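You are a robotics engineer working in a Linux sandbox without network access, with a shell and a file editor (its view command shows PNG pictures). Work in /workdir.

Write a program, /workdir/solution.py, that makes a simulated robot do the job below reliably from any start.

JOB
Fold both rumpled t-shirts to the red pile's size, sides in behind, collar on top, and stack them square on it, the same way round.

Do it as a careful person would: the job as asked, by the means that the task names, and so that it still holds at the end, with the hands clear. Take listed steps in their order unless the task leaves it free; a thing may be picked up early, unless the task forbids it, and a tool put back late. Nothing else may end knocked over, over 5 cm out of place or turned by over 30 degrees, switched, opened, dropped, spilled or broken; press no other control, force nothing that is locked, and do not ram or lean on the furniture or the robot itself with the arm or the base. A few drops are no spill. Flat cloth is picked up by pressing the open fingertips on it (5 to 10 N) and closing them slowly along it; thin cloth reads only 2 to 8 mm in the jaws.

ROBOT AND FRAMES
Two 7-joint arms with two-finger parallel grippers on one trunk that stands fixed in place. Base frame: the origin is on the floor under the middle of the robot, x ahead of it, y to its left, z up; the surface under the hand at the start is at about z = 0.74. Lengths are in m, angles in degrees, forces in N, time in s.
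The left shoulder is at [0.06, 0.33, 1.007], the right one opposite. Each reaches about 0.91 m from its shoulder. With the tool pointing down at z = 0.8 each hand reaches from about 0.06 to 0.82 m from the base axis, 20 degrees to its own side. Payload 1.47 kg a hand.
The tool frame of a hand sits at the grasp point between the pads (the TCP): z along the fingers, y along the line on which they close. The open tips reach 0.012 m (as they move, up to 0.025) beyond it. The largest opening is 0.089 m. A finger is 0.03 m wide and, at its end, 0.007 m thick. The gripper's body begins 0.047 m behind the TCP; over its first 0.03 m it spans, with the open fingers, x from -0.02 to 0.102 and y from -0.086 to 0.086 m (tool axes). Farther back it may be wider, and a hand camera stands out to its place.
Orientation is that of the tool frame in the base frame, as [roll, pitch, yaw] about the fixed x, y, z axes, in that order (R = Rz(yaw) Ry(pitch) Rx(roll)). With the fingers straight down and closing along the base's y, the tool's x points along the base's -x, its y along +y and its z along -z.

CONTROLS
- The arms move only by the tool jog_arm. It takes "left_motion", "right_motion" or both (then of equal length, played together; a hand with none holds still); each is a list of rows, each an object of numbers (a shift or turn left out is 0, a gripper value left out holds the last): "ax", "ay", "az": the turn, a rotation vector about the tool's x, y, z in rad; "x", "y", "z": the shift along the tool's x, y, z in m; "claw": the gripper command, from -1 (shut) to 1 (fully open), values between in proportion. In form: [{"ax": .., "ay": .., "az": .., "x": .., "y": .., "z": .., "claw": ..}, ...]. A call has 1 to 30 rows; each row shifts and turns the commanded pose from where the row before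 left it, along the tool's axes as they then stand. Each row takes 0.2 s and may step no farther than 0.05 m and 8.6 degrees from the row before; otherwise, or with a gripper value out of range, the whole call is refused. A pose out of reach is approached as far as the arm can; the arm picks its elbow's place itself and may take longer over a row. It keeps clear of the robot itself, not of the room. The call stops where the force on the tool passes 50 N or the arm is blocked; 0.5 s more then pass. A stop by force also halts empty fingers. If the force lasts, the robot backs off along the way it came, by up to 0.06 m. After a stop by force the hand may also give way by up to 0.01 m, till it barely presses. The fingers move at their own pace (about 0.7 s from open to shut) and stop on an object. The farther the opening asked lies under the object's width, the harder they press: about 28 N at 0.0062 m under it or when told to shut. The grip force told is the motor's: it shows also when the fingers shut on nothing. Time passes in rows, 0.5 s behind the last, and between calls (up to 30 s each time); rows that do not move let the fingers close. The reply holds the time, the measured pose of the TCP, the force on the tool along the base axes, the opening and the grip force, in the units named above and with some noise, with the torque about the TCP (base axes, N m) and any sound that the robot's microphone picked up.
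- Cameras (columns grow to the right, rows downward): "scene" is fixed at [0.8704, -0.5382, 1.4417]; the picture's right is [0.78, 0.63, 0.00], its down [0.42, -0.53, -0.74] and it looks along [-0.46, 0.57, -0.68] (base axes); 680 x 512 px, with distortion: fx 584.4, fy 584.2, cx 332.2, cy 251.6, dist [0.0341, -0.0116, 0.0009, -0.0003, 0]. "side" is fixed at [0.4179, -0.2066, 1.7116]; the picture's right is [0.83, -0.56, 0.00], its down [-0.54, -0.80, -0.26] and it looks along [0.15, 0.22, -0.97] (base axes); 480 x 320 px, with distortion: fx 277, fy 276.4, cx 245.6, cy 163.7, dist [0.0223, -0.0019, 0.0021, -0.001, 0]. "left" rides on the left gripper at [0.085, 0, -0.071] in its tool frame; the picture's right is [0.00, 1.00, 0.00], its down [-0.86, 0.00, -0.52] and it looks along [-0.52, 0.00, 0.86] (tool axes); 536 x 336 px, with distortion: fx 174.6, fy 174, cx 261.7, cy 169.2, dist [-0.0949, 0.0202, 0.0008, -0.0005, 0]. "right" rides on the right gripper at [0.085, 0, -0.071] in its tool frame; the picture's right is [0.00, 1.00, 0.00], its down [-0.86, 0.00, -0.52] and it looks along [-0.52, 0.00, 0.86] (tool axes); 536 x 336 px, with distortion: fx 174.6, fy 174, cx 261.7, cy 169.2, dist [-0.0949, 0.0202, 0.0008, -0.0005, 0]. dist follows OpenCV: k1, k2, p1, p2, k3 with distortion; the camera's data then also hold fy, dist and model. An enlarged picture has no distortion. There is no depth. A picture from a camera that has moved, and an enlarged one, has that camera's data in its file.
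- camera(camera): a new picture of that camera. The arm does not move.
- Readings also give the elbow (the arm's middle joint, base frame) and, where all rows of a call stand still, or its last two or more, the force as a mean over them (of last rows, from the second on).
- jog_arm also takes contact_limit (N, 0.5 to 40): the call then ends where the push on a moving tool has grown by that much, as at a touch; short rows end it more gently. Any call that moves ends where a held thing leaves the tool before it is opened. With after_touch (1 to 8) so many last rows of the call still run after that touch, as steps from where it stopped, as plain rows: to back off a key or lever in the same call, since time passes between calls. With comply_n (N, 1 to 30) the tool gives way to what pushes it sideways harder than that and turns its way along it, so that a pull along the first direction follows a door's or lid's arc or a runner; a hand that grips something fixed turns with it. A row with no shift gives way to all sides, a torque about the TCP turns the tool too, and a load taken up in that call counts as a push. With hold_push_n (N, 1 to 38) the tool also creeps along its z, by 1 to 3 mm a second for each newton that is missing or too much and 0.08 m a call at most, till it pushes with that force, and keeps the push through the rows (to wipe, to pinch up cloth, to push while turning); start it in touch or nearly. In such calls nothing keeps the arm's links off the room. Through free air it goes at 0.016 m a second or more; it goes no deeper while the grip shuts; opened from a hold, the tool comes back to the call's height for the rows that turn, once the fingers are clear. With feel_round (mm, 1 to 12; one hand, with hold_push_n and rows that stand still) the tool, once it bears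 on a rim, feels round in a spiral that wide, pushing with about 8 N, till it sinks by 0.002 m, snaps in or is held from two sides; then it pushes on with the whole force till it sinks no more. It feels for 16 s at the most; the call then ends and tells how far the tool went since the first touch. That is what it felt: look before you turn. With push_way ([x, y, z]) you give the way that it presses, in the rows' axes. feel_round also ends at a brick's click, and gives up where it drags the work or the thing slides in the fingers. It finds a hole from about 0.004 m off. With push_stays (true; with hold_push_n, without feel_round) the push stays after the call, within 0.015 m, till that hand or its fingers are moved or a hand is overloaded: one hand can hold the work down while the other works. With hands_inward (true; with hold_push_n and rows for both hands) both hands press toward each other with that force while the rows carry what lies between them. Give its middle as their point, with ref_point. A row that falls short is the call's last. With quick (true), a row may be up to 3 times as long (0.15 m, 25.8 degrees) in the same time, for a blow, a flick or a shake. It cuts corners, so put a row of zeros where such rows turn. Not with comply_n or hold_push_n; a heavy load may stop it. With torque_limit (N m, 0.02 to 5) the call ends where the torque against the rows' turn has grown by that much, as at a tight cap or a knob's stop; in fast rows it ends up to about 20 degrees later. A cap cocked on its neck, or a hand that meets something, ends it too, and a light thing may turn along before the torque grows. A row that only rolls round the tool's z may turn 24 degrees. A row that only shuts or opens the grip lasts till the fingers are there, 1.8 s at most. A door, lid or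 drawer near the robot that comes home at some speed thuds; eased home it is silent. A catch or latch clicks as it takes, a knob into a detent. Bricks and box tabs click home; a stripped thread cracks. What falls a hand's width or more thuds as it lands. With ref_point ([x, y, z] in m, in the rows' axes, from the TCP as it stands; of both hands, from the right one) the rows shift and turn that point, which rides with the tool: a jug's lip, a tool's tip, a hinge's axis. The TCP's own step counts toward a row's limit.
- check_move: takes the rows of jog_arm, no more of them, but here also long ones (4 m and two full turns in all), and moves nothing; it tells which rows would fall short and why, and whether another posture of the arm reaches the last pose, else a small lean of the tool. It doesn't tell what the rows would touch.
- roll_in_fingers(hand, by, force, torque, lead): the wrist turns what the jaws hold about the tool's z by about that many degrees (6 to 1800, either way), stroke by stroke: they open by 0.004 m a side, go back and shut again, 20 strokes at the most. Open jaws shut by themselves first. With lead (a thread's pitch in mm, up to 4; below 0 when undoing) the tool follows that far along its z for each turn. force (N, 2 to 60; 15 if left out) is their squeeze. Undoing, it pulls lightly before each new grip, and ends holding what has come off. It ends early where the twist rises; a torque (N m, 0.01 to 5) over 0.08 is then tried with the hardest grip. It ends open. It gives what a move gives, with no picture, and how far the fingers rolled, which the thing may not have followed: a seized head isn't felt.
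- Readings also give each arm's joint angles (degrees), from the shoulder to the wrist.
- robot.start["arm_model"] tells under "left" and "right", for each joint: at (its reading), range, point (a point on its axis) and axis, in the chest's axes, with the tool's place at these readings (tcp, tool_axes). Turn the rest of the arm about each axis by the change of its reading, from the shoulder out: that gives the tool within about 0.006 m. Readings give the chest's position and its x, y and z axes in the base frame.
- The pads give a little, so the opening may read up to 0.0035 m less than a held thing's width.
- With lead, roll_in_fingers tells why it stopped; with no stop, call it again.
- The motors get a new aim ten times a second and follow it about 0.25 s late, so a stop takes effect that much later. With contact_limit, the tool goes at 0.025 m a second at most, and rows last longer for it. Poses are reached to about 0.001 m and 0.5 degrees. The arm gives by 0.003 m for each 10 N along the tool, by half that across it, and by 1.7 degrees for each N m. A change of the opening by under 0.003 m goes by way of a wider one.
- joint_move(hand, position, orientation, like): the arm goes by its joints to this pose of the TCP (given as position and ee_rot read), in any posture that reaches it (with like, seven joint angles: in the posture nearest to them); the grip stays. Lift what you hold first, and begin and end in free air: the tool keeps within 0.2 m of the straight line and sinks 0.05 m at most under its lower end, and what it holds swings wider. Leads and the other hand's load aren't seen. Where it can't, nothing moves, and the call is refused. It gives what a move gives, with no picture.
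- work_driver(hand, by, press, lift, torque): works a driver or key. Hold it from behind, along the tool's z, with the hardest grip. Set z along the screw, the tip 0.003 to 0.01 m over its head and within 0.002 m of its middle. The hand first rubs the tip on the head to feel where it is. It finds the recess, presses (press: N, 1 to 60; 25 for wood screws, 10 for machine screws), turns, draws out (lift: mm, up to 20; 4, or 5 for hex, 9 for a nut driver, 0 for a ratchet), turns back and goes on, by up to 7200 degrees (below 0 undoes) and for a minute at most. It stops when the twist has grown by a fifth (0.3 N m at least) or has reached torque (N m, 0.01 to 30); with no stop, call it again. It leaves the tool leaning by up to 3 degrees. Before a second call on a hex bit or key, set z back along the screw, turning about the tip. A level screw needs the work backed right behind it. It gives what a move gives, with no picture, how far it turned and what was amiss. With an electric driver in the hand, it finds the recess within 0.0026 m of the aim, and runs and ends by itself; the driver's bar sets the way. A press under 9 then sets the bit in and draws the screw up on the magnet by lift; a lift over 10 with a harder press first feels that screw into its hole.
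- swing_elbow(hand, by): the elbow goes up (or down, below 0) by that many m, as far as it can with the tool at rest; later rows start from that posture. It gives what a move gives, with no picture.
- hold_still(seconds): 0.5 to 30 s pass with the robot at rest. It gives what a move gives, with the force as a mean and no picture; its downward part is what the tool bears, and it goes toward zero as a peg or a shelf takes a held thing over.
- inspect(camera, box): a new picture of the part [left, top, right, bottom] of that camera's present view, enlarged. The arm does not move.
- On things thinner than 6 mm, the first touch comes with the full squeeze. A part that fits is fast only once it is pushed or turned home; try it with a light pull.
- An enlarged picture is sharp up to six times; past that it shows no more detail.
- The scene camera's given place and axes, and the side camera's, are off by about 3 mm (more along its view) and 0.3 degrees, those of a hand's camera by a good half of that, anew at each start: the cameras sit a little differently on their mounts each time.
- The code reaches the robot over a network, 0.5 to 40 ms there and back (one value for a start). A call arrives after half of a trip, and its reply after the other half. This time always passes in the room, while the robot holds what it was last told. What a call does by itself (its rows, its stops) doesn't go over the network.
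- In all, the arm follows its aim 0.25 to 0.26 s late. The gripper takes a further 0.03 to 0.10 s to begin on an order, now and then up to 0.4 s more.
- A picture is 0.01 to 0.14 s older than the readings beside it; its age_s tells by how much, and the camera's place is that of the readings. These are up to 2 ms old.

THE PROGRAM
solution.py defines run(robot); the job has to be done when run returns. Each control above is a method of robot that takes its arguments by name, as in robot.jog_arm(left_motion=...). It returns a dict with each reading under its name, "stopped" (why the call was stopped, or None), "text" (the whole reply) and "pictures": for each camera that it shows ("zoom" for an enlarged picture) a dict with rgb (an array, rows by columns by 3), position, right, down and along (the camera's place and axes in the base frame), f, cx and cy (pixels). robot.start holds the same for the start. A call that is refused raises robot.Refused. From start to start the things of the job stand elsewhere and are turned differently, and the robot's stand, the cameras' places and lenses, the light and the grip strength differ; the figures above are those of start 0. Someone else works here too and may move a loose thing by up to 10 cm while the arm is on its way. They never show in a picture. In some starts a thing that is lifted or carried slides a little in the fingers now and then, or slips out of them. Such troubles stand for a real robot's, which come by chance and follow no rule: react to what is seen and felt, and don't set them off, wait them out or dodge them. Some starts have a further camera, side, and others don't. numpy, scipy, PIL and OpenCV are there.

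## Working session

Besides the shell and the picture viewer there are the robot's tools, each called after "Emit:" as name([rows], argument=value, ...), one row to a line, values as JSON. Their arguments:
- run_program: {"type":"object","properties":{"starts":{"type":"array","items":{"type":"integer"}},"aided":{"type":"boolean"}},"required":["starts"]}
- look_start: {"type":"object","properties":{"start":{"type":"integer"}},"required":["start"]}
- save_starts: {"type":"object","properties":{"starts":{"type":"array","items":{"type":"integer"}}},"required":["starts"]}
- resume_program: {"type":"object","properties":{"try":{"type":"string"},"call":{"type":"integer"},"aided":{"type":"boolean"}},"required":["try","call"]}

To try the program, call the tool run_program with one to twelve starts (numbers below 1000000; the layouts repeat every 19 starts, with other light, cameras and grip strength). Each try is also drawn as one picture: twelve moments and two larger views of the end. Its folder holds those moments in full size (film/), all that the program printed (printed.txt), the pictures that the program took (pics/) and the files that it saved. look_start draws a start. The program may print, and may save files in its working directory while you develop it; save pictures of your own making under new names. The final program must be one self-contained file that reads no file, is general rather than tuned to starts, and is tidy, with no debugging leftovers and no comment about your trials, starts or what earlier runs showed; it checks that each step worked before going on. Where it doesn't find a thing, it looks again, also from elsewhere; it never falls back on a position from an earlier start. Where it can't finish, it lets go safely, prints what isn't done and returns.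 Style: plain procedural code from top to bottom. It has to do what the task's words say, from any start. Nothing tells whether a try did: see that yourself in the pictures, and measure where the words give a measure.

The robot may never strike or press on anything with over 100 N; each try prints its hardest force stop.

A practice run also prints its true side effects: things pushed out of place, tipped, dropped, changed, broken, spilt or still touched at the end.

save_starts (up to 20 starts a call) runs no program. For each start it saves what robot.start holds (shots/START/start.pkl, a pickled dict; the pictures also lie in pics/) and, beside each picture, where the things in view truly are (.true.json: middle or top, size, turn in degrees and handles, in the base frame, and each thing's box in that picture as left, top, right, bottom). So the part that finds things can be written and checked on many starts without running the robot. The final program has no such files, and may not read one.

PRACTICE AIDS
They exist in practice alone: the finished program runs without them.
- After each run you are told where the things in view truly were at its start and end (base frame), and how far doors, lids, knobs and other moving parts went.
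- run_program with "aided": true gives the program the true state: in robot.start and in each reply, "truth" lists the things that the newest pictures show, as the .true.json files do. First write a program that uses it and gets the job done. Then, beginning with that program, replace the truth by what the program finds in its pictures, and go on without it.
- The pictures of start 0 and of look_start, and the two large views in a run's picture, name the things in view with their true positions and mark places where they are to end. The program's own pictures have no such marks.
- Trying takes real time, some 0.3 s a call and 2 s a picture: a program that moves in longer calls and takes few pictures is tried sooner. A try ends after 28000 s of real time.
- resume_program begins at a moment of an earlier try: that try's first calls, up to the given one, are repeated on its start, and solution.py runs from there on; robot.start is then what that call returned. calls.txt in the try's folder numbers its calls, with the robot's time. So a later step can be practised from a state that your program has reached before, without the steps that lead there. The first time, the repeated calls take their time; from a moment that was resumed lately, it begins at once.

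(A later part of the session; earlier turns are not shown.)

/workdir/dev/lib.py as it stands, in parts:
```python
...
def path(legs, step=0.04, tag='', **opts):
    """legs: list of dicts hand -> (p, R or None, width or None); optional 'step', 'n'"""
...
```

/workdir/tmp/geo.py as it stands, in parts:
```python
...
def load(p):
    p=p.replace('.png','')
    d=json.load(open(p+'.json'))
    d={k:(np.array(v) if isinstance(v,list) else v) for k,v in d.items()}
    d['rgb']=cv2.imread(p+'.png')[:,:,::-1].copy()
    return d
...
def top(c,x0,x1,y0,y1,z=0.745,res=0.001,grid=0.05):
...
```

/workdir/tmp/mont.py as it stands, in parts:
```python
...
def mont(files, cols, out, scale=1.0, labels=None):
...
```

View /workdir/tmp/a.png

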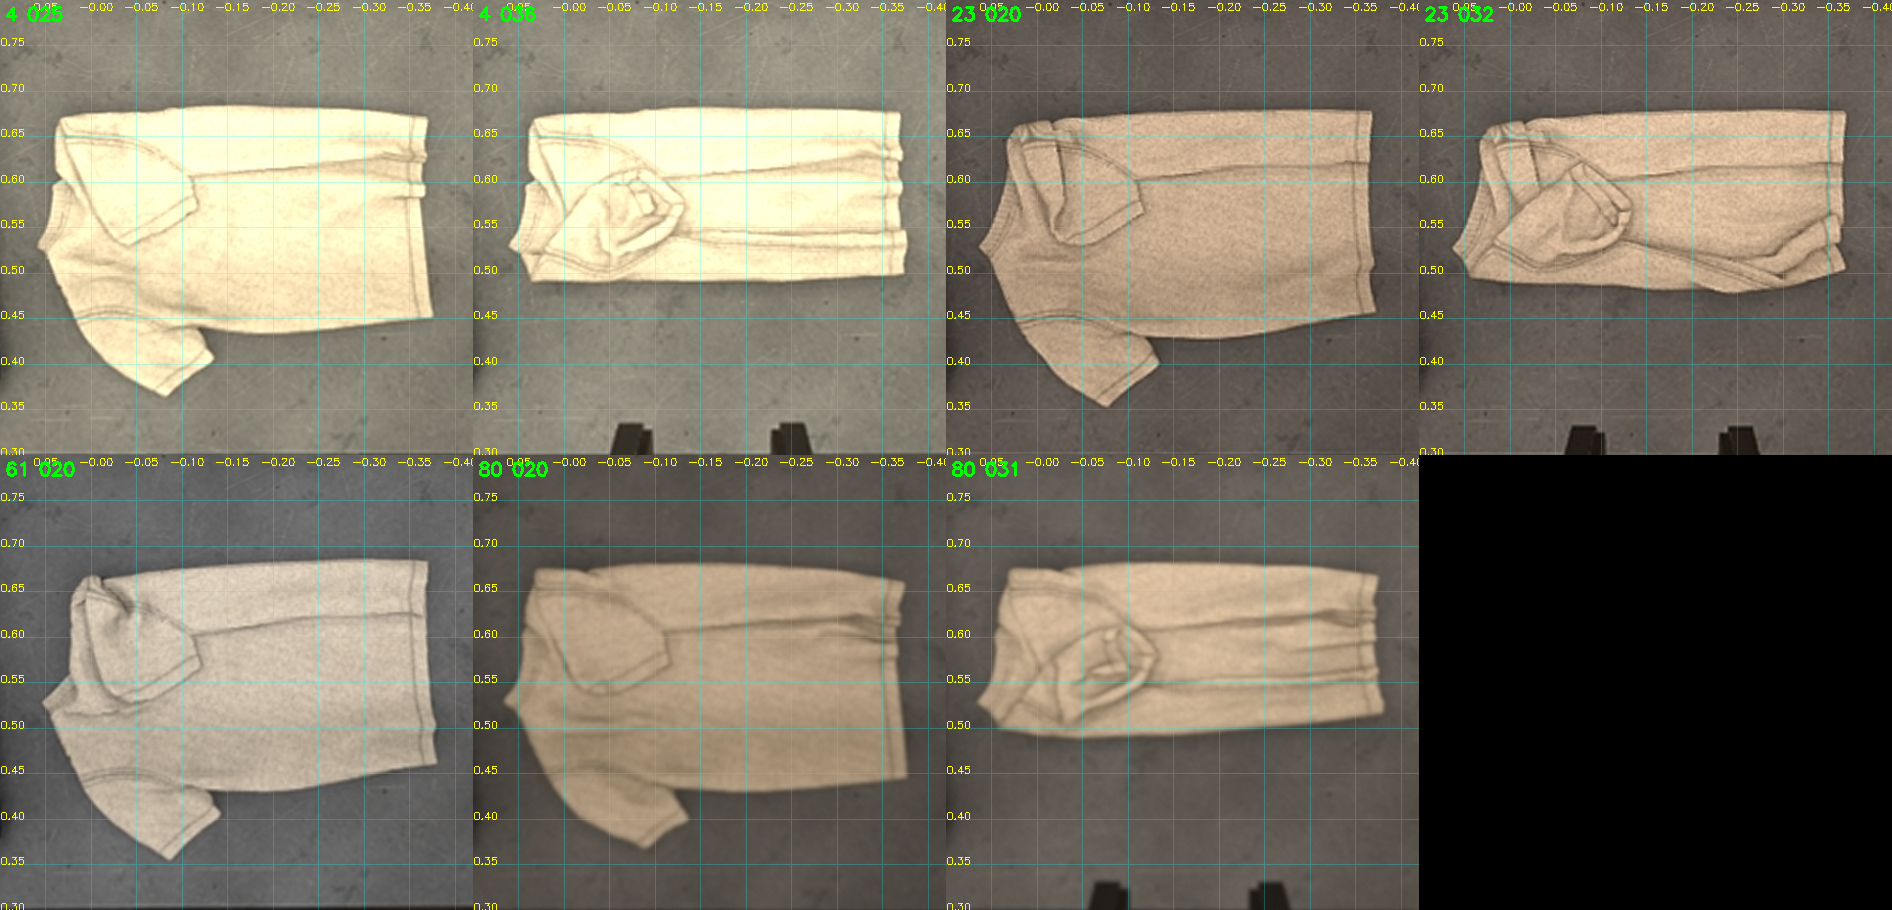

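View /workdir/tmp/b.png

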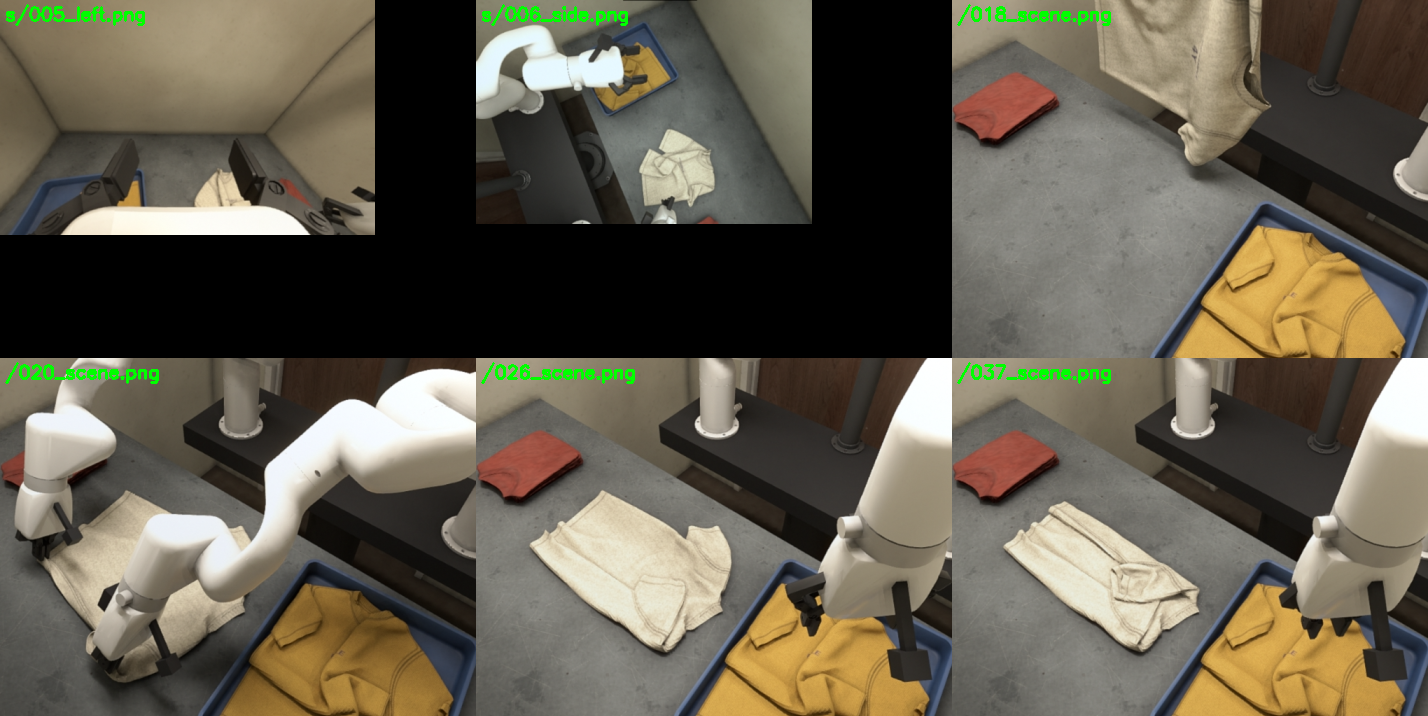

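```bash
cd /workdir; ls; ls runs; cat dev/lib.py; cat dev/mk.sh; sed -n '/^def run/,$p' solution.py
```

```text
dev
pics
runs
shots
solution.py
start0
tmp
002_start1
003_start4
004_start4
005_start4
007_start23
007_start4
007_start61
008_start23
008_start4
008_start61
008_start80
import time
import numpy as np
import cv2
from scipy.spatial.transform import Rotation as Rot

TABLE = 0.74
ROBOT = None
STATE = {}

def tool(yaw=0.0, lean=(0.0, 0.0)):
    """fingers down, tool x along base direction yaw; tips lean toward the horizontal vector lean (degrees)"""
    R = Rot.from_euler('z', yaw - 180, degrees=True) * Rot.from_euler('y', 180, degrees=True)
    return (Rot.from_rotvec(np.radians([lean[1], -lean[0], 0])) * R).as_matrix()

def pose(h):
    return np.array(STATE[h + '_position']), Rot.from_euler('xyz', STATE[h + '_ee_rot'], degrees=True).as_matrix()

def report(tag, r, t):
    s = '%s t=%.1f real=%.1f' % (tag, r.get('t', -1), time.time() - t)
    for h in ('left', 'right'):
        s += '\n    %s p=%s rot=%s F=%s w=%.4f g=%.0f q=%s' % (h[0], r[h + '_position'], r[h + '_ee_rot'], r[h + '_contact_force'], r[h + '_width'], r[h + '_grip_force'], np.round(r[h + '_joint angles']).astype(int).tolist())
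    print(s)
    for l in r['text'].split('\n'):
        if not l.startswith(('t:', 'left_', 'right_', 'chest')) and 'joints allow' not in l:
            print('    !', l)
    if r['stopped']:
        print('    STOPPED', r['stopped'])

def call(name, tag='', **kw):
    t = time.time()
    r = getattr(ROBOT, name)(**kw)
    STATE.update({k: v for k, v in r.items() if k != 'pictures'})
    report(name + ' ' + tag, r, t)
    return r

def claw(width):
    return float(np.clip(width / 0.089 * 2 - 1, -1, 1))

def path(legs, step=0.04, tag='', **opts):
    """legs: list of dicts hand -> (p, R or None, width or None); optional 'step', 'n'"""
    hands = [h for h in ('left', 'right') if any(h in l for l in legs)]
    cur = {h: pose(h) for h in hands}
    rows = {h: [] for h in hands}
    for l in legs:
        goal = {}
        n = l.get('n', 1)
        for h in hands:
            g = tuple(l.get(h, ())) + (None,) * 3
            p = cur[h][0] if g[0] is None else np.array(g[0], float)
            R = cur[h][1] if g[1] is None else g[1]
            goal[h] = p, R, g[2]
            n = max(n, int(np.ceil(np.linalg.norm(p - cur[h][0]) / l.get('step', step) - 1e-6)), int(np.ceil(Rot.from_matrix(cur[h][1].T @ R).magnitude() / (0.44 if opts.get('quick') else 0.145))))
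        for h in hands:
            p0, Rc = cur[h]
            p, R, wd = goal[h]
            w = Rot.from_matrix(Rc.T @ R).as_rotvec() / n
            for i in range(n):
                d = Rc.T @ (p - p0) / n
                row = dict(zip(('x', 'y', 'z', 'ax', 'ay', 'az'), map(float, [*d, *w])))
                if wd is not None:
                    row['claw'] = claw(wd[0] + (wd[1] - wd[0]) * (i + 1) / n) if isinstance(wd, tuple) else claw(wd)
                rows[h].append(row)
                Rc = Rc @ Rot.from_rotvec(w).as_matrix()
            cur[h] = p, R
    N = len(rows[hands[0]])
    for i in range(0, N, 30):
        r = call('jog_arm', tag + ' rows=%d' % min(30, N - i), **{h + '_motion': rows[h][i:i + 30] for h in hands}, **opts)
        if r['stopped']:
            break
    return r

def go(step=0.04, tag='', opts={}, **leg):
    return path([leg], step, tag, **opts)

def jmove(h, p, R, like=None):
    kw = {} if like is None else {'like': [float(v) for v in like]}
    return call('joint_move', h, hand=h, position=[float(v) for v in p], orientation=[float(v) for v in Rot.from_matrix(R).as_euler('xyz', degrees=True)], **kw)

def shot(c, box=None):
    r = ROBOT.camera(camera=c) if box is None else ROBOT.inspect(camera=c, box=box)
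    if 'truth' in r:
        for t in r['truth']:
            if 'basket' not in t['name']: print('    truth', t)
    return list(r['pictures'].values())[0]

def begin(robot):
    global ROBOT
    ROBOT = robot
    STATE.update({k: v for k, v in robot.start.items() if k != 'pictures'})

def unit(deg):
    return np.array([np.cos(np.radians(deg)), np.sin(np.radians(deg))])

def seed(h, p, yaw):
    s = 1 if h == 'left' else -1
    az = np.degrees(np.arctan2(p[1] - 0.33 * s, p[0] - 0.06))
    return [-s * az, 10, 0, 90, 0, 80, (s * (yaw - az) + 180) % 360 - 180]

def fly(h, p, yaw, lean=(0, 0)):
    return jmove(h, p, tool(yaw, lean), seed(h, p, yaw))

def tipz(R, floor=TABLE):
    """TCP height at which the lowest corner of the shut tips meets the floor"""
    return floor + 0.025 * abs(R[2, 2]) + 0.010 * abs(R[2, 0])

def pinch(w=0.035, press=0.0005, n=5, **hands):
    """hands: h=(xy, R)"""
    path([{h: ([*xy, tipz(R) + 0.04], R, w) for h, (xy, R) in hands.items()}], tag='above')
    path([{h: ([*xy, tipz(R) + 0.008],) for h, (xy, R) in hands.items()},
          dict({h: ([*xy, tipz(R) - press],) for h, (xy, R) in hands.items()}, n=2)], tag='press')
    path([dict({h: ([*xy, tipz(R) - press + 0.002], None, (w, 0.0)) for h, (xy, R) in hands.items()}, n=n)], tag='shut')

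def overview(x=0.55, y=-0.2):
    path([dict(left=([0.45, 0.25, 1.05], None, 0.089), right=([x, y, 1.1], None, 0.089))])
    fly('right', [x - 0.03, y, 1.12], 181, (-15, 0))
    shot('right', [150, 20, 380, 220]); shot('scene')

RES = 0.0015
X0, Y0, NX, NY = 0.1, -0.95, 640, 1080

def topview(pic, z):
    X, Y = np.meshgrid(X0 + RES * np.arange(NX), Y0 + RES * np.arange(NY), indexing='ij')
    D = np.stack([X, Y, np.full_like(X, z)], -1) - pic['position']
    d = D @ pic['along']
    x, y = D @ pic['right'] / d, D @ pic['down'] / d
    ok = (d > 0.02) & (x * x + y * y < 4) & ((y < 0.15) | ((abs(x) < 0.32) & (y < 0.55)))
    if 'dist' in pic:
        k1, k2, p1, p2, k3 = pic['dist']; r2 = x * x + y * y; g = 1 + k1 * r2 + k2 * r2 * r2 + k3 * r2 ** 3
        x, y = x * g + 2 * p1 * x * y + p2 * (r2 + 2 * x * x), y * g + p1 * (r2 + 2 * y * y) + 2 * p2 * x * y
    u, v = pic['f'] * x + pic['cx'], pic.get('fy', pic['f']) * y + pic['cy']
    h, w = pic['rgb'].shape[:2]
    ok &= (u >= 0) & (u <= w - 1) & (v >= 0) & (v <= h - 1)
    return cv2.remap(np.ascontiguousarray(pic['rgb']), u.astype('f4'), v.astype('f4'), cv2.INTER_LINEAR).astype('f4'), ok

def cream_outline(pic, box, z=0.745):
    im, ok = topview(pic, z)
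    X, Y = np.meshgrid(X0 + RES * np.arange(NX), Y0 + RES * np.arange(NY), indexing='ij')
    ok &= (X > box[0]) & (X < box[1]) & (Y > box[2]) & (Y < box[3])
    g = cv2.GaussianBlur(im[:, :, 1], (0, 0), 1)
    t, _ = cv2.threshold(g[ok].astype('u1'), 0, 255, cv2.THRESH_OTSU)
    m = (ok & (g > t) & (im[:, :, 2] > 0.6 * im[:, :, 1]) & (im[:, :, 2] < 1.05 * im[:, :, 1])).astype('u1')
    m = cv2.morphologyEx(m, cv2.MORPH_CLOSE, np.ones((5, 5)))
    c = max(cv2.findContours(m, cv2.RETR_EXTERNAL, cv2.CHAIN_APPROX_NONE)[0], key=cv2.contourArea)[:, 0]
    return np.c_[X0 + RES * c[:, 1], Y0 + RES * c[:, 0]]

def tip(p, R, w=None):
    """goal for the fingertips at p = (x, y, height over the table)"""
    return np.array([p[0], p[1], TABLE + p[2] + 0.010 * abs(R[2, 0])]) - 0.025 * R[:, 2], R, w

def pinch2(w=0.03, floor=0.0, rows=3, press=0.0, **hands):
    path([{h: tip([*xy, floor + 0.035], R, w) for h, (xy, R) in hands.items()},
          dict({h: tip([*xy, floor + 0.008], R) for h, (xy, R) in hands.items()}),
          dict({h: tip([*xy, floor - press], R) for h, (xy, R) in hands.items()}, n=2)], tag='press')
    path([dict({h: (tip([*xy, floor - press + 0.002], R)[0], None, (w, 0.0)) for h, (xy, R) in hands.items()}, n=rows)], tag='shut')

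def look(x=0.5, y=-0.17, z=1.22):
    fly('right', [x, y, z], 0, (14, 0))
    return shot('right', [150, 10, 374, 230])
#!/bin/bash
cd /workdir; cat dev/lib.py > solution.py; cat >> solution.py; date
def run(robot):
    begin(robot)
    v = {615.3: 1, 491.7: 2, 575.6: 3, 560.8: 4}[round(robot.start['pictures']['scene']['f'], 1)]
    print('variant', v, time.time())
    rows = {1: 1, 2: 2, 3: 1, 4: 2}[v]
    press = {1: 0.0, 2: 0.0, 3: 0.001, 4: 0.001}[v]
    fly('right', [0.42, -0.33, 1.0], -53)
    fly('left', [0.55, 0.1, 1.0], 0)
    if v == 1:
        fly('left', [0.55, 0.1, 1.2], 0, (80, -20)); shot('left'); shot('side')
        fly('left', [0.55, 0.1, 1.0], 0)
    go(left=([0.599, -0.088, 0.85],))
    pinch2(0.035, rows=rows, press=press, left=([0.599, -0.088], tool(0)))
    path([dict(left=([0.63, -0.06, 0.80], tool(20, (-10, -15))), right=([0.468, -0.137, 0.83],), step=0.05)])
    pinch2(0.03, rows=rows, press=press, right=([0.472, -0.135], tool(-53)))
    yl, yr = -0.045, -0.355
    Rl, Rr = tool(90, (10, -10)), tool(90, (5, 0))
    Fl, Fr = tool(90, (30, -10)), tool(90, (25, 0))
    path([dict(left=([0.60, -0.03, 0.97], tool(50)), right=([0.44, -0.19, 0.92], tool(20))),
          dict(left=tip([0.33, yl, 0.51], Rl), right=tip([0.33, yr, 0.43], Rr))], step=0.049)
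    shot('scene')
    Xf = 0.67; ml, mr = 0.125, 0.038
    path([dict(left=tip([0.40, yl, 0.44], Rl), right=tip([0.40, yr, 0.36], Rr)),
          dict(left=tip([0.66, yl, 0.15], Fl), right=tip([0.65, yr, 0.07], Fr)),
          dict(left=tip([Xf + ml - 0.012, yl, 0.05], Fl), right=tip([Xf + mr, yr, 0.02], Fr))], step=0.045)
    shot('scene')
    path([dict(left=tip([Xf + ml * 0.55, yl, ml * 0.75], Fl), right=tip([Xf + mr * 0.55, yr, mr * 0.75 + 0.005], Fr)),
          dict(left=tip([Xf - ml * 0.3, yl, ml * 0.8], Fl), right=tip([Xf - mr * 0.3, yr, mr * 0.8 + 0.005], Fr)),
          dict(left=tip([Xf - ml, yl, 0.015], Fl), right=tip([Xf - mr, yr, 0.012], Fr)),
          dict(left=tip([Xf - ml - 0.004, yl, 0.016], Fl, 0.025), right=tip([Xf - mr - 0.004, yr, 0.013], Fr, 0.025), n=2),
          dict(left=tip([Xf - ml - 0.05, yl, 0.04], Fl), right=tip([Xf - mr - 0.05, yr, 0.04], Fr)),
          dict(left=tip([0.56, 0.1, 0.25], tool(60), 0.089), right=tip([0.55, yr, 0.25], tool(60), 0.089))], step=0.035)
    fly('left', [0.58, 0.28, 1.05], 45)
    pic = look(); shot('scene')
    C = cream_outline(pic, (0.295, 0.9, -0.47, 0.1))
    cuff = C[np.argmax(C @ unit(165))]; hem = C[np.argmax(C @ unit(225))]
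    far = np.median(C[(C[:, 0] > C[:, 0].max() - 0.03) & (C[:, 1] > -0.3) & (C[:, 1] < -0.05), 0])
    print('cuff', cuff, 'hem', hem, 'far', far)
    Xn = far - 0.18
    a = cuff + [0.012, -0.012]; b = hem + [0.010, 0.02]
    ml, mr = Xn - a[0] - 0.017, Xn - b[0] - 0.015 + (0.01 if v > 2 else 0)
    Xr = Xn + (0.01 if v > 2 else 0)
    fly('right', [*b, 0.9], 270); fly('left', [*a, 0.9], 90)
    Rl, Rr = tool(90), tool(270)
    pinch2(0.03, rows=rows, press=press, left=(a, Rl), right=(b, Rr))
    Fl, Fr = tool(90, (-15, -10)), tool(270, (-20, 0))
    path([dict(left=tip([Xn - ml * 0.6, a[1], ml * 0.7], Rl), right=tip([Xr - mr * 0.6, b[1], mr * 0.7 + 0.005], Rr)),
          dict(left=tip([Xn + ml * 0.3, a[1], ml * 0.8], Fl), right=tip([Xr + mr * 0.3, b[1], mr * 0.8 + 0.005], Fr)),
          dict(left=tip([Xn + ml, a[1], 0.02], Fl), right=tip([Xr + mr, b[1], 0.012], Fr)),
          dict(left=tip([Xn + ml + 0.004, a[1], 0.021], Fl, 0.025), right=tip([Xr + mr + 0.004, b[1], 0.013], Fr, 0.025), n=2),
          dict(left=tip([Xn + ml + 0.04, a[1], 0.05], Fl), right=tip([Xr + mr + 0.04, b[1], 0.04], Fr)),
          dict(left=tip([0.56, 0.1, 0.25], tool(60), 0.089), right=tip([0.55, b[1], 0.25], tool(300), 0.089))], step=0.035)
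    fly('left', [0.58, 0.28, 1.05], 45)
    pic = look(); shot('scene')
    print('end', time.time())
```

```bash
cd /workdir; cat tmp/geo.py; cat tmp/tops.py; cat tmp/show.py; cat tmp/mont.py; cat tmp/kin.py
```

```text
import json, cv2, numpy as np, sys
sys.path.insert(0,'/workdir/tmp')
from mont import mont
def load(p):
    p=p.replace('.png','')
    d=json.load(open(p+'.json'))
    d={k:(np.array(v) if isinstance(v,list) else v) for k,v in d.items()}
    d['rgb']=cv2.imread(p+'.png')[:,:,::-1].copy()
    return d
def project(c,P):
    D=P-c['position']
    z=D@c['along']; x=D@c['right']/z; y=D@c['down']/z
    bad=(z<0.01)|(x*x+y*y>4.5)
    if 'dist' in c:
        k1,k2,p1,p2,k3=c['dist']; r2=x*x+y*y; g=1+k1*r2+k2*r2*r2+k3*r2**3
        x,y=x*g+2*p1*x*y+p2*(r2+2*x*x), y*g+p1*(r2+2*y*y)+2*p2*x*y
    u=c['f']*x+c['cx']; v=c.get('fy',c['f'])*y+c['cy']
    return np.where(bad,-1,u),np.where(bad,-1,v)
def top(c,x0,x1,y0,y1,z=0.745,res=0.001,grid=0.05):
    # picture up = +x, picture left = +y (the robot's view)
    xs=np.arange(x1,x0,-res); ys=np.arange(y1,y0,-res)
    X,Y=np.meshgrid(xs,ys,indexing='ij')
    u,v=project(c,np.stack([X,Y,np.full_like(X,z)],-1))
    im=cv2.remap(c['rgb'][:,:,::-1].copy(),u.astype('f4'),v.astype('f4'),cv2.INTER_CUBIC)
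    if grid:
        o=im.copy()
        for x in np.arange(np.ceil(x0/grid)*grid,x1,grid):
            r=int(round((x1-x)/res)); cv2.line(o,(0,r),(im.shape[1],r),(255,255,0),1)
        for y in np.arange(np.ceil(y0/grid)*grid,y1,grid):
            q=int(round((y1-y)/res)); cv2.line(o,(q,0),(q,im.shape[0]),(255,255,0),1)
        im=cv2.addWeighted(o,0.25,im,0.75,0)
        for x in np.arange(np.ceil(x0/grid)*grid,x1,grid):
            r=int(round((x1-x)/res)); cv2.putText(im,'%.2f'%x,(0,r),cv2.FONT_HERSHEY_SIMPLEX,0.35,(0,255,255),1)
        for y in np.arange(np.ceil(y0/grid)*grid,y1,grid):
            q=int(round((y1-y)/res)); cv2.putText(im,'%.2f'%y,(q-12,10),cv2.FONT_HERSHEY_SIMPLEX,0.35,(0,255,255),1)
    return im
import sys,glob,os; sys.path.insert(0,'/workdir/tmp')
from geo import *
runs=sorted(glob.glob('/workdir/runs/%s*'%sys.argv[1]),key=lambda s:int(s.split('start')[-1]))
box=eval(sys.argv[2]) if len(sys.argv)>2 else (0.3,0.8,-0.42,0.1)
res=float(sys.argv[3]) if len(sys.argv)>3 else 0.0011
cols=int(sys.argv[4]) if len(sys.argv)>4 else 4
lo=int(sys.argv[5]) if len(sys.argv)>5 else 0
z=float(sys.argv[6]) if len(sys.argv)>6 else 0.747
ims=[];lab=[]
for r in runs:
    for f in sorted(glob.glob(r+'/pics/*zoom.png')):
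        if int(os.path.basename(f).split('_')[0])<lo: continue
        ims.append(top(load(f),*box,z,res)); lab.append(r.split('start')[-1]+' '+os.path.basename(f)[:3])
mont(ims,cols,'/workdir/tmp/a.png',1,lab)
import sys,glob,os
sys.path.insert(0,'/workdir/tmp')
from mont import mont
import cv2
run=sorted(glob.glob('/workdir/runs/%s*'%sys.argv[1]))[-1]
pat=sys.argv[2].split(',') if len(sys.argv)>2 else ['']
cols=int(sys.argv[3]) if len(sys.argv)>3 else 3
lo=int(sys.argv[4]) if len(sys.argv)>4 else 1
hi=int(sys.argv[5]) if len(sys.argv)>5 else 9999
W=int(sys.argv[6]) if len(sys.argv)>6 else 536
fs=[f for f in sorted(glob.glob(run+'/pics/*.png')) if any(p in os.path.basename(f) for p in pat) and lo<=int(os.path.basename(f).split('_')[0])<=hi]
ims=[cv2.imread(f) for f in fs]
ims=[cv2.resize(i,(W,int(i.shape[0]*W/i.shape[1])),interpolation=cv2.INTER_AREA) for i in ims]
mont(ims,cols,'/workdir/tmp/a.png',1,[os.path.basename(f)[:-4] for f in fs])
import sys, cv2, numpy as np
def mont(files, cols, out, scale=1.0, labels=None):
    ims=[cv2.imread(f) if isinstance(f,str) else f for f in files]
    ims=[i if i is not None else np.zeros((10,10,3),np.uint8) for i in ims]
    ims=[cv2.resize(i,None,fx=scale,fy=scale,interpolation=cv2.INTER_AREA if scale<1 else cv2.INTER_CUBIC) for i in ims]
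    h=max(i.shape[0] for i in ims); w=max(i.shape[1] for i in ims)
    rows=(len(ims)+cols-1)//cols
    M=np.zeros((rows*h,cols*w,3),np.uint8)
    for k,i in enumerate(ims):
        r,c=divmod(k,cols); M[r*h:r*h+i.shape[0],c*w:c*w+i.shape[1]]=i
        if labels: cv2.putText(M,str(labels[k]),(c*w+5,r*h+20),cv2.FONT_HERSHEY_SIMPLEX,0.6,(0,255,0),2)
    cv2.imwrite(out,M)
import numpy as np, pickle
from scipy.spatial.transform import Rotation as Rot
from scipy.optimize import least_squares
S=pickle.load(open('/workdir/shots/4/start.pkl','rb'))
CH=np.array(S['chest position'])
def rotm(a,t):
    K=np.array([[0,-a[2],a[1]],[a[2],0,-a[0]],[-a[1],a[0],0]]); return np.eye(3)+np.sin(t)*K+(1-np.cos(t))*K@K
def fk(h,q,pts=False):
    m=S['arm_model'][h]; R=np.eye(3); t=np.zeros(3); P=[];A=[]
    for i in range(7):
        a=np.array(m['axis'][i]); a=a/np.linalg.norm(a); p=np.array(m['point'][i])
        P.append(R@p+t+CH); A.append(R@a)
        Ri=rotm(a,np.radians(q[i]-m['at'][i])); t=t+R@(p-Ri@p); R=R@Ri
    out=R@np.array(m['tcp'])+t+CH, R@np.array(m['tool_axes']).T
    return out+(np.array(P),np.array(A)) if pts else out
def ik(h,p,R,q0):
    m=S['arm_model'][h]; lo,hi=np.array(m['range']).T; q=np.array(q0,float)
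    for it in range(100):
        a,B,P,A=fk(h,q,True)
        e=np.r_[p-a,0.3*Rot.from_matrix(R@B.T).as_rotvec()]
        if np.linalg.norm(e)<3e-4: break
        J=np.vstack([np.cross(A,a-P).T,0.3*A.T])
        dq=J.T@np.linalg.solve(J@J.T+1e-3*np.eye(6),e)
        q=np.clip(q+np.degrees(dq)*min(1,0.3/np.abs(dq).max()),lo,hi)
    return q,np.linalg.norm(e)
if __name__=='__main__':
    for h in ['left','right']:
        a,B,P,A=fk(h,np.zeros(7),True); print(h,a.round(3),B.round(2)); print(P.round(3)); print(A.round(2))
    for z in [0.76,1.0,1.2]:
      for lean in [0,15,30,45,60]:
        r=0.5; q=[0,0,0,90,0,90,0]
        while True:
            R=(Rot.from_euler('z',180,degrees=True)*Rot.from_euler('y',180+lean,degrees=True)).as_matrix()
            q,e=ik('right',np.array([0.06+r,-0.33,z]),R,q)
            if e>2e-3: break
            r+=0.01; ql=q
        print(z,lean,R[:,2].round(2),round(r-0.01,2),ql.round())
```

```bash
cd /workdir; python3 tmp/tops.py 008 "(0.3,0.8,-0.42,0.1)" 0.0011 4; cat runs/008_start4/calls.txt | cut -c1-150; cat runs/008_start80/calls.txt | cut -c1-120 | tail -5; ls shots/4 shots/4/pics; cat shots/4/pics/000_scene.true.json
```

```text
1 4.7 s joint_move
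2 8.8 s joint_move
3 11.5 s joint_move
4 11.5 s camera
5 11.5 s camera
6 14.2 s joint_move
7 16.5 s jog_arm
8 18.0 s jog_arm
9 19.7 s jog_arm
10 22.2 s jog_arm
11 23.5 s jog_arm
12 29.0 s jog_arm
13 34.0 s jog_arm
14 34.0 s camera
15 38.5 s jog_arm
16 38.5 s camera
17 44.4 s jog_arm
18 45.9 s joint_move
19 48.3 s joint_move
20 48.3 s inspect
21 48.3 s camera
22 50.6 s joint_move
23 53.1 s joint_move
24 54.8 s jog_arm
25 56.1 s jog_arm
26 59.2 s jog_arm
27 61.3 s joint_move
28 63.3 s joint_move
29 63.3 s inspect
30 63.4 s camera
22 53.0 s jog_arm
23 55.8 s joint_move
24 57.9 s joint_move
25 57.9 s inspect
26 57.9 s camera
shots/4:
pics
start.pkl

shots/4/pics:
000_left.json
000_left.png
000_left.true.json
000_right.json
000_right.png
000_right.true.json
000_scene.json
000_scene.png
000_scene.true.json
000_side.json
000_side.png
000_side.true.json
{"time_s": 0.0, "things": [{"name": "yellow t-shirt", "centre": [0.532, 0.259, 0.753], "corners": [[0.723, 0.147, 0.747], [0.651, 0.399, 0.747], [0.423, 0.411, 0.749], [0.404, 0.116, 0.753]], "top_z": 0.787, "box": [312, 322, 648, 517]}, {"name": "cream t-shirt", "centre": [0.557, -0.258, 0.751], "corners": [[0.74, -0.236, 0.757], [0.486, -0.116, 0.742], [0.361, -0.338, 0.743], [0.673, -0.403, 0.748]], "top_z": 0.795, "box": [61, 173, 283, 356]}, {"name": "sample basket", "centre": [0.547, 0.279, 0.765], "size": [0.33, 0.39, 0.05], "yaw": -85.0, "tilt": 0, "foot_top_z": [0.74, 0.79], "box": [282, 287, 685, 518]}]}
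```

View /workdir/tmp/a.png

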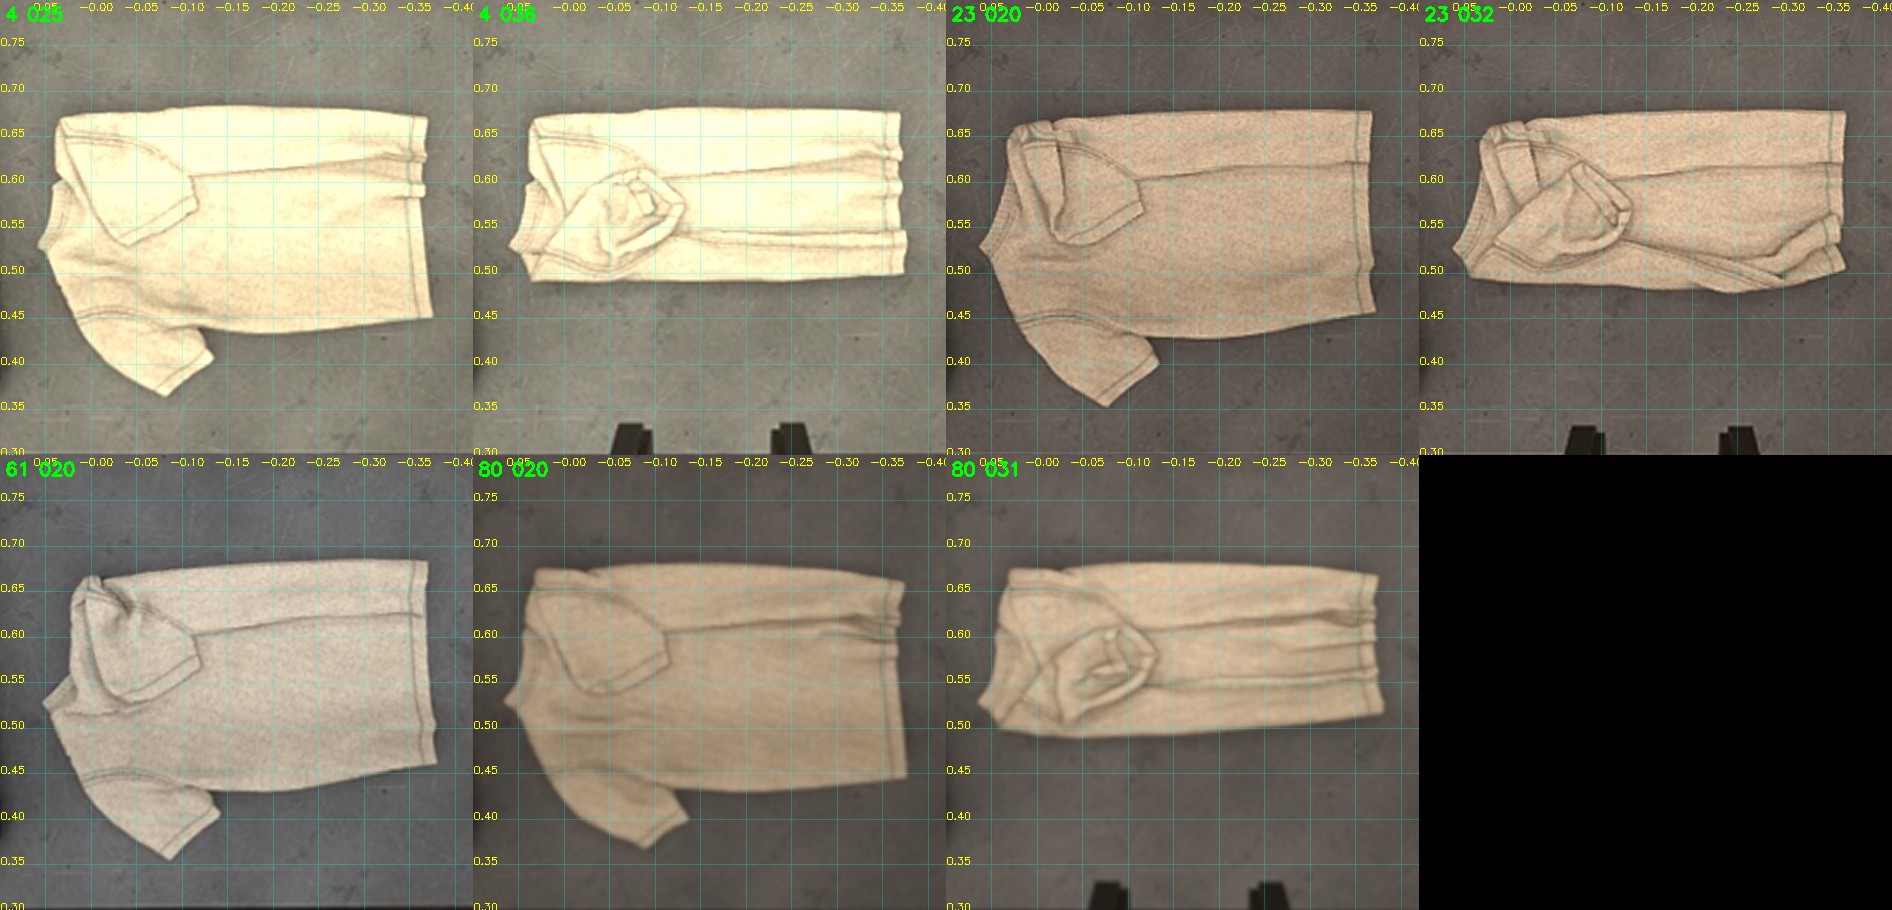

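View /workdir/start0/pics/000_scene.png

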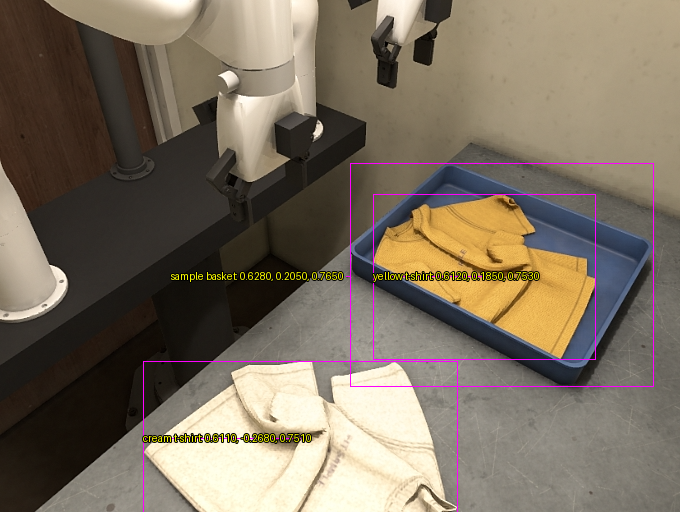

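```bash
cd /workdir; ls runs/002_start1/pics runs/003_start4/pics runs/007_start4/pics | grep -v json; ls tmp; grep -v '^    [lr] ' runs/008_start4/printed.txt | tail -50
```

```text
runs/002_start1/pics:
000_left.png
000_right.png
000_scene.png
000_side.png

runs/003_start4/pics:
000_left.png
000_right.png
000_scene.png
000_side.png
002_left.png
003_right.png
004_zoom.png
005_zoom.png
008_right.png
009_zoom.png
011_right.png
012_zoom.png
014_right.png
015_zoom.png

runs/007_start4/pics:
000_left.png
000_right.png
000_scene.png
000_side.png
013_scene.png
015_scene.png
016_right.png
019_scene.png
024_zoom.png
025_scene.png
a.png
all_left.png
all_right.png
all_scene.png
all_side.png
b.png
geo.py
kin.py
mont.py
show.py
tops.py
variant 1 1797896622.9222791
joint_move right t=4.7 real=5.5
joint_move left t=8.8 real=5.7
joint_move left t=11.5 real=4.7
joint_move left t=14.2 real=5.0
jog_arm  rows=7 t=16.5 real=4.9
jog_arm press rows=5 t=18.0 real=15.7
jog_arm shut rows=1 t=19.7 real=32.9
jog_arm  rows=6 t=22.2 real=41.5
jog_arm press rows=4 t=23.5 real=14.7
jog_arm shut rows=1 t=29.0 real=80.8
jog_arm  rows=18 t=34.0 real=95.6
jog_arm  rows=16 t=38.5 real=58.2
jog_arm  rows=22 t=44.4 real=47.2
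joint_move left t=45.9 real=2.8
joint_move right t=48.3 real=3.8
cuff [ 0.3655 -0.077 ] hem [ 0.454  -0.3755] far 0.6819999999999999
joint_move right t=50.6 real=2.9
joint_move left t=53.1 real=3.6
jog_arm press rows=6 t=54.8 real=12.4
jog_arm shut rows=1 t=56.1 real=29.3
jog_arm  rows=22 t=59.2 real=65.5
    ! left hand out of reach, approached as far as the arm can: row 12 (row 12: the arm is stretched; short by 0.024 m and 0.0 degrees)
joint_move left t=61.3 real=15.8
joint_move right t=63.3 real=4.2
end 1797897188.6410372
```

```bash
cd /workdir; python3 - <<'E'
import sys; sys.path.insert(0,'tmp')
from geo import *
fs=['runs/003_start4/pics/%s.png'%n for n in ['004_zoom','005_zoom','009_zoom','012_zoom','015_zoom']]+['runs/007_start4/pics/024_zoom.png']
ims=[cv2.imread(f) for f in fs]
print([i.shape for i in ims])
mont(ims,3,'tmp/a.png',0.85)
E
```

```text
[(332, 536, 3), (332, 536, 3), (332, 536, 3), (332, 536, 3), (332, 536, 3), (332, 536, 3)]
```

View /workdir/tmp/a.png

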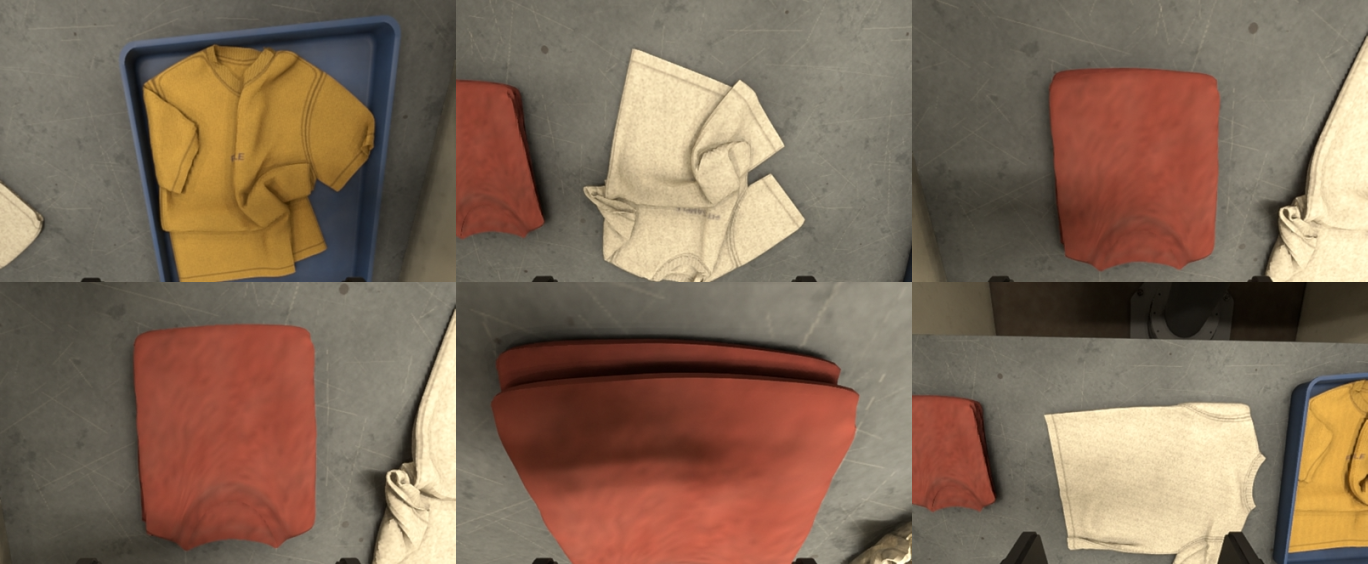

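```bash
cd /workdir; python3 - <<'E'
import sys; sys.path.insert(0,'tmp')
from geo import *
a=top(load('runs/003_start4/pics/005_zoom.png'),0.3,0.8,-0.48,0.0,0.747,0.0007)
b=top(load('runs/003_start4/pics/004_zoom.png'),0.3,0.8,0.02,0.5,0.75,0.0007)
c=top(load('runs/003_start4/pics/009_zoom.png'),0.3,0.8,-0.75,-0.4,0.782,0.0007)
cv2.imwrite('tmp/a.png',np.hstack([b,a,c]))
E
```

```text
(no output)
```

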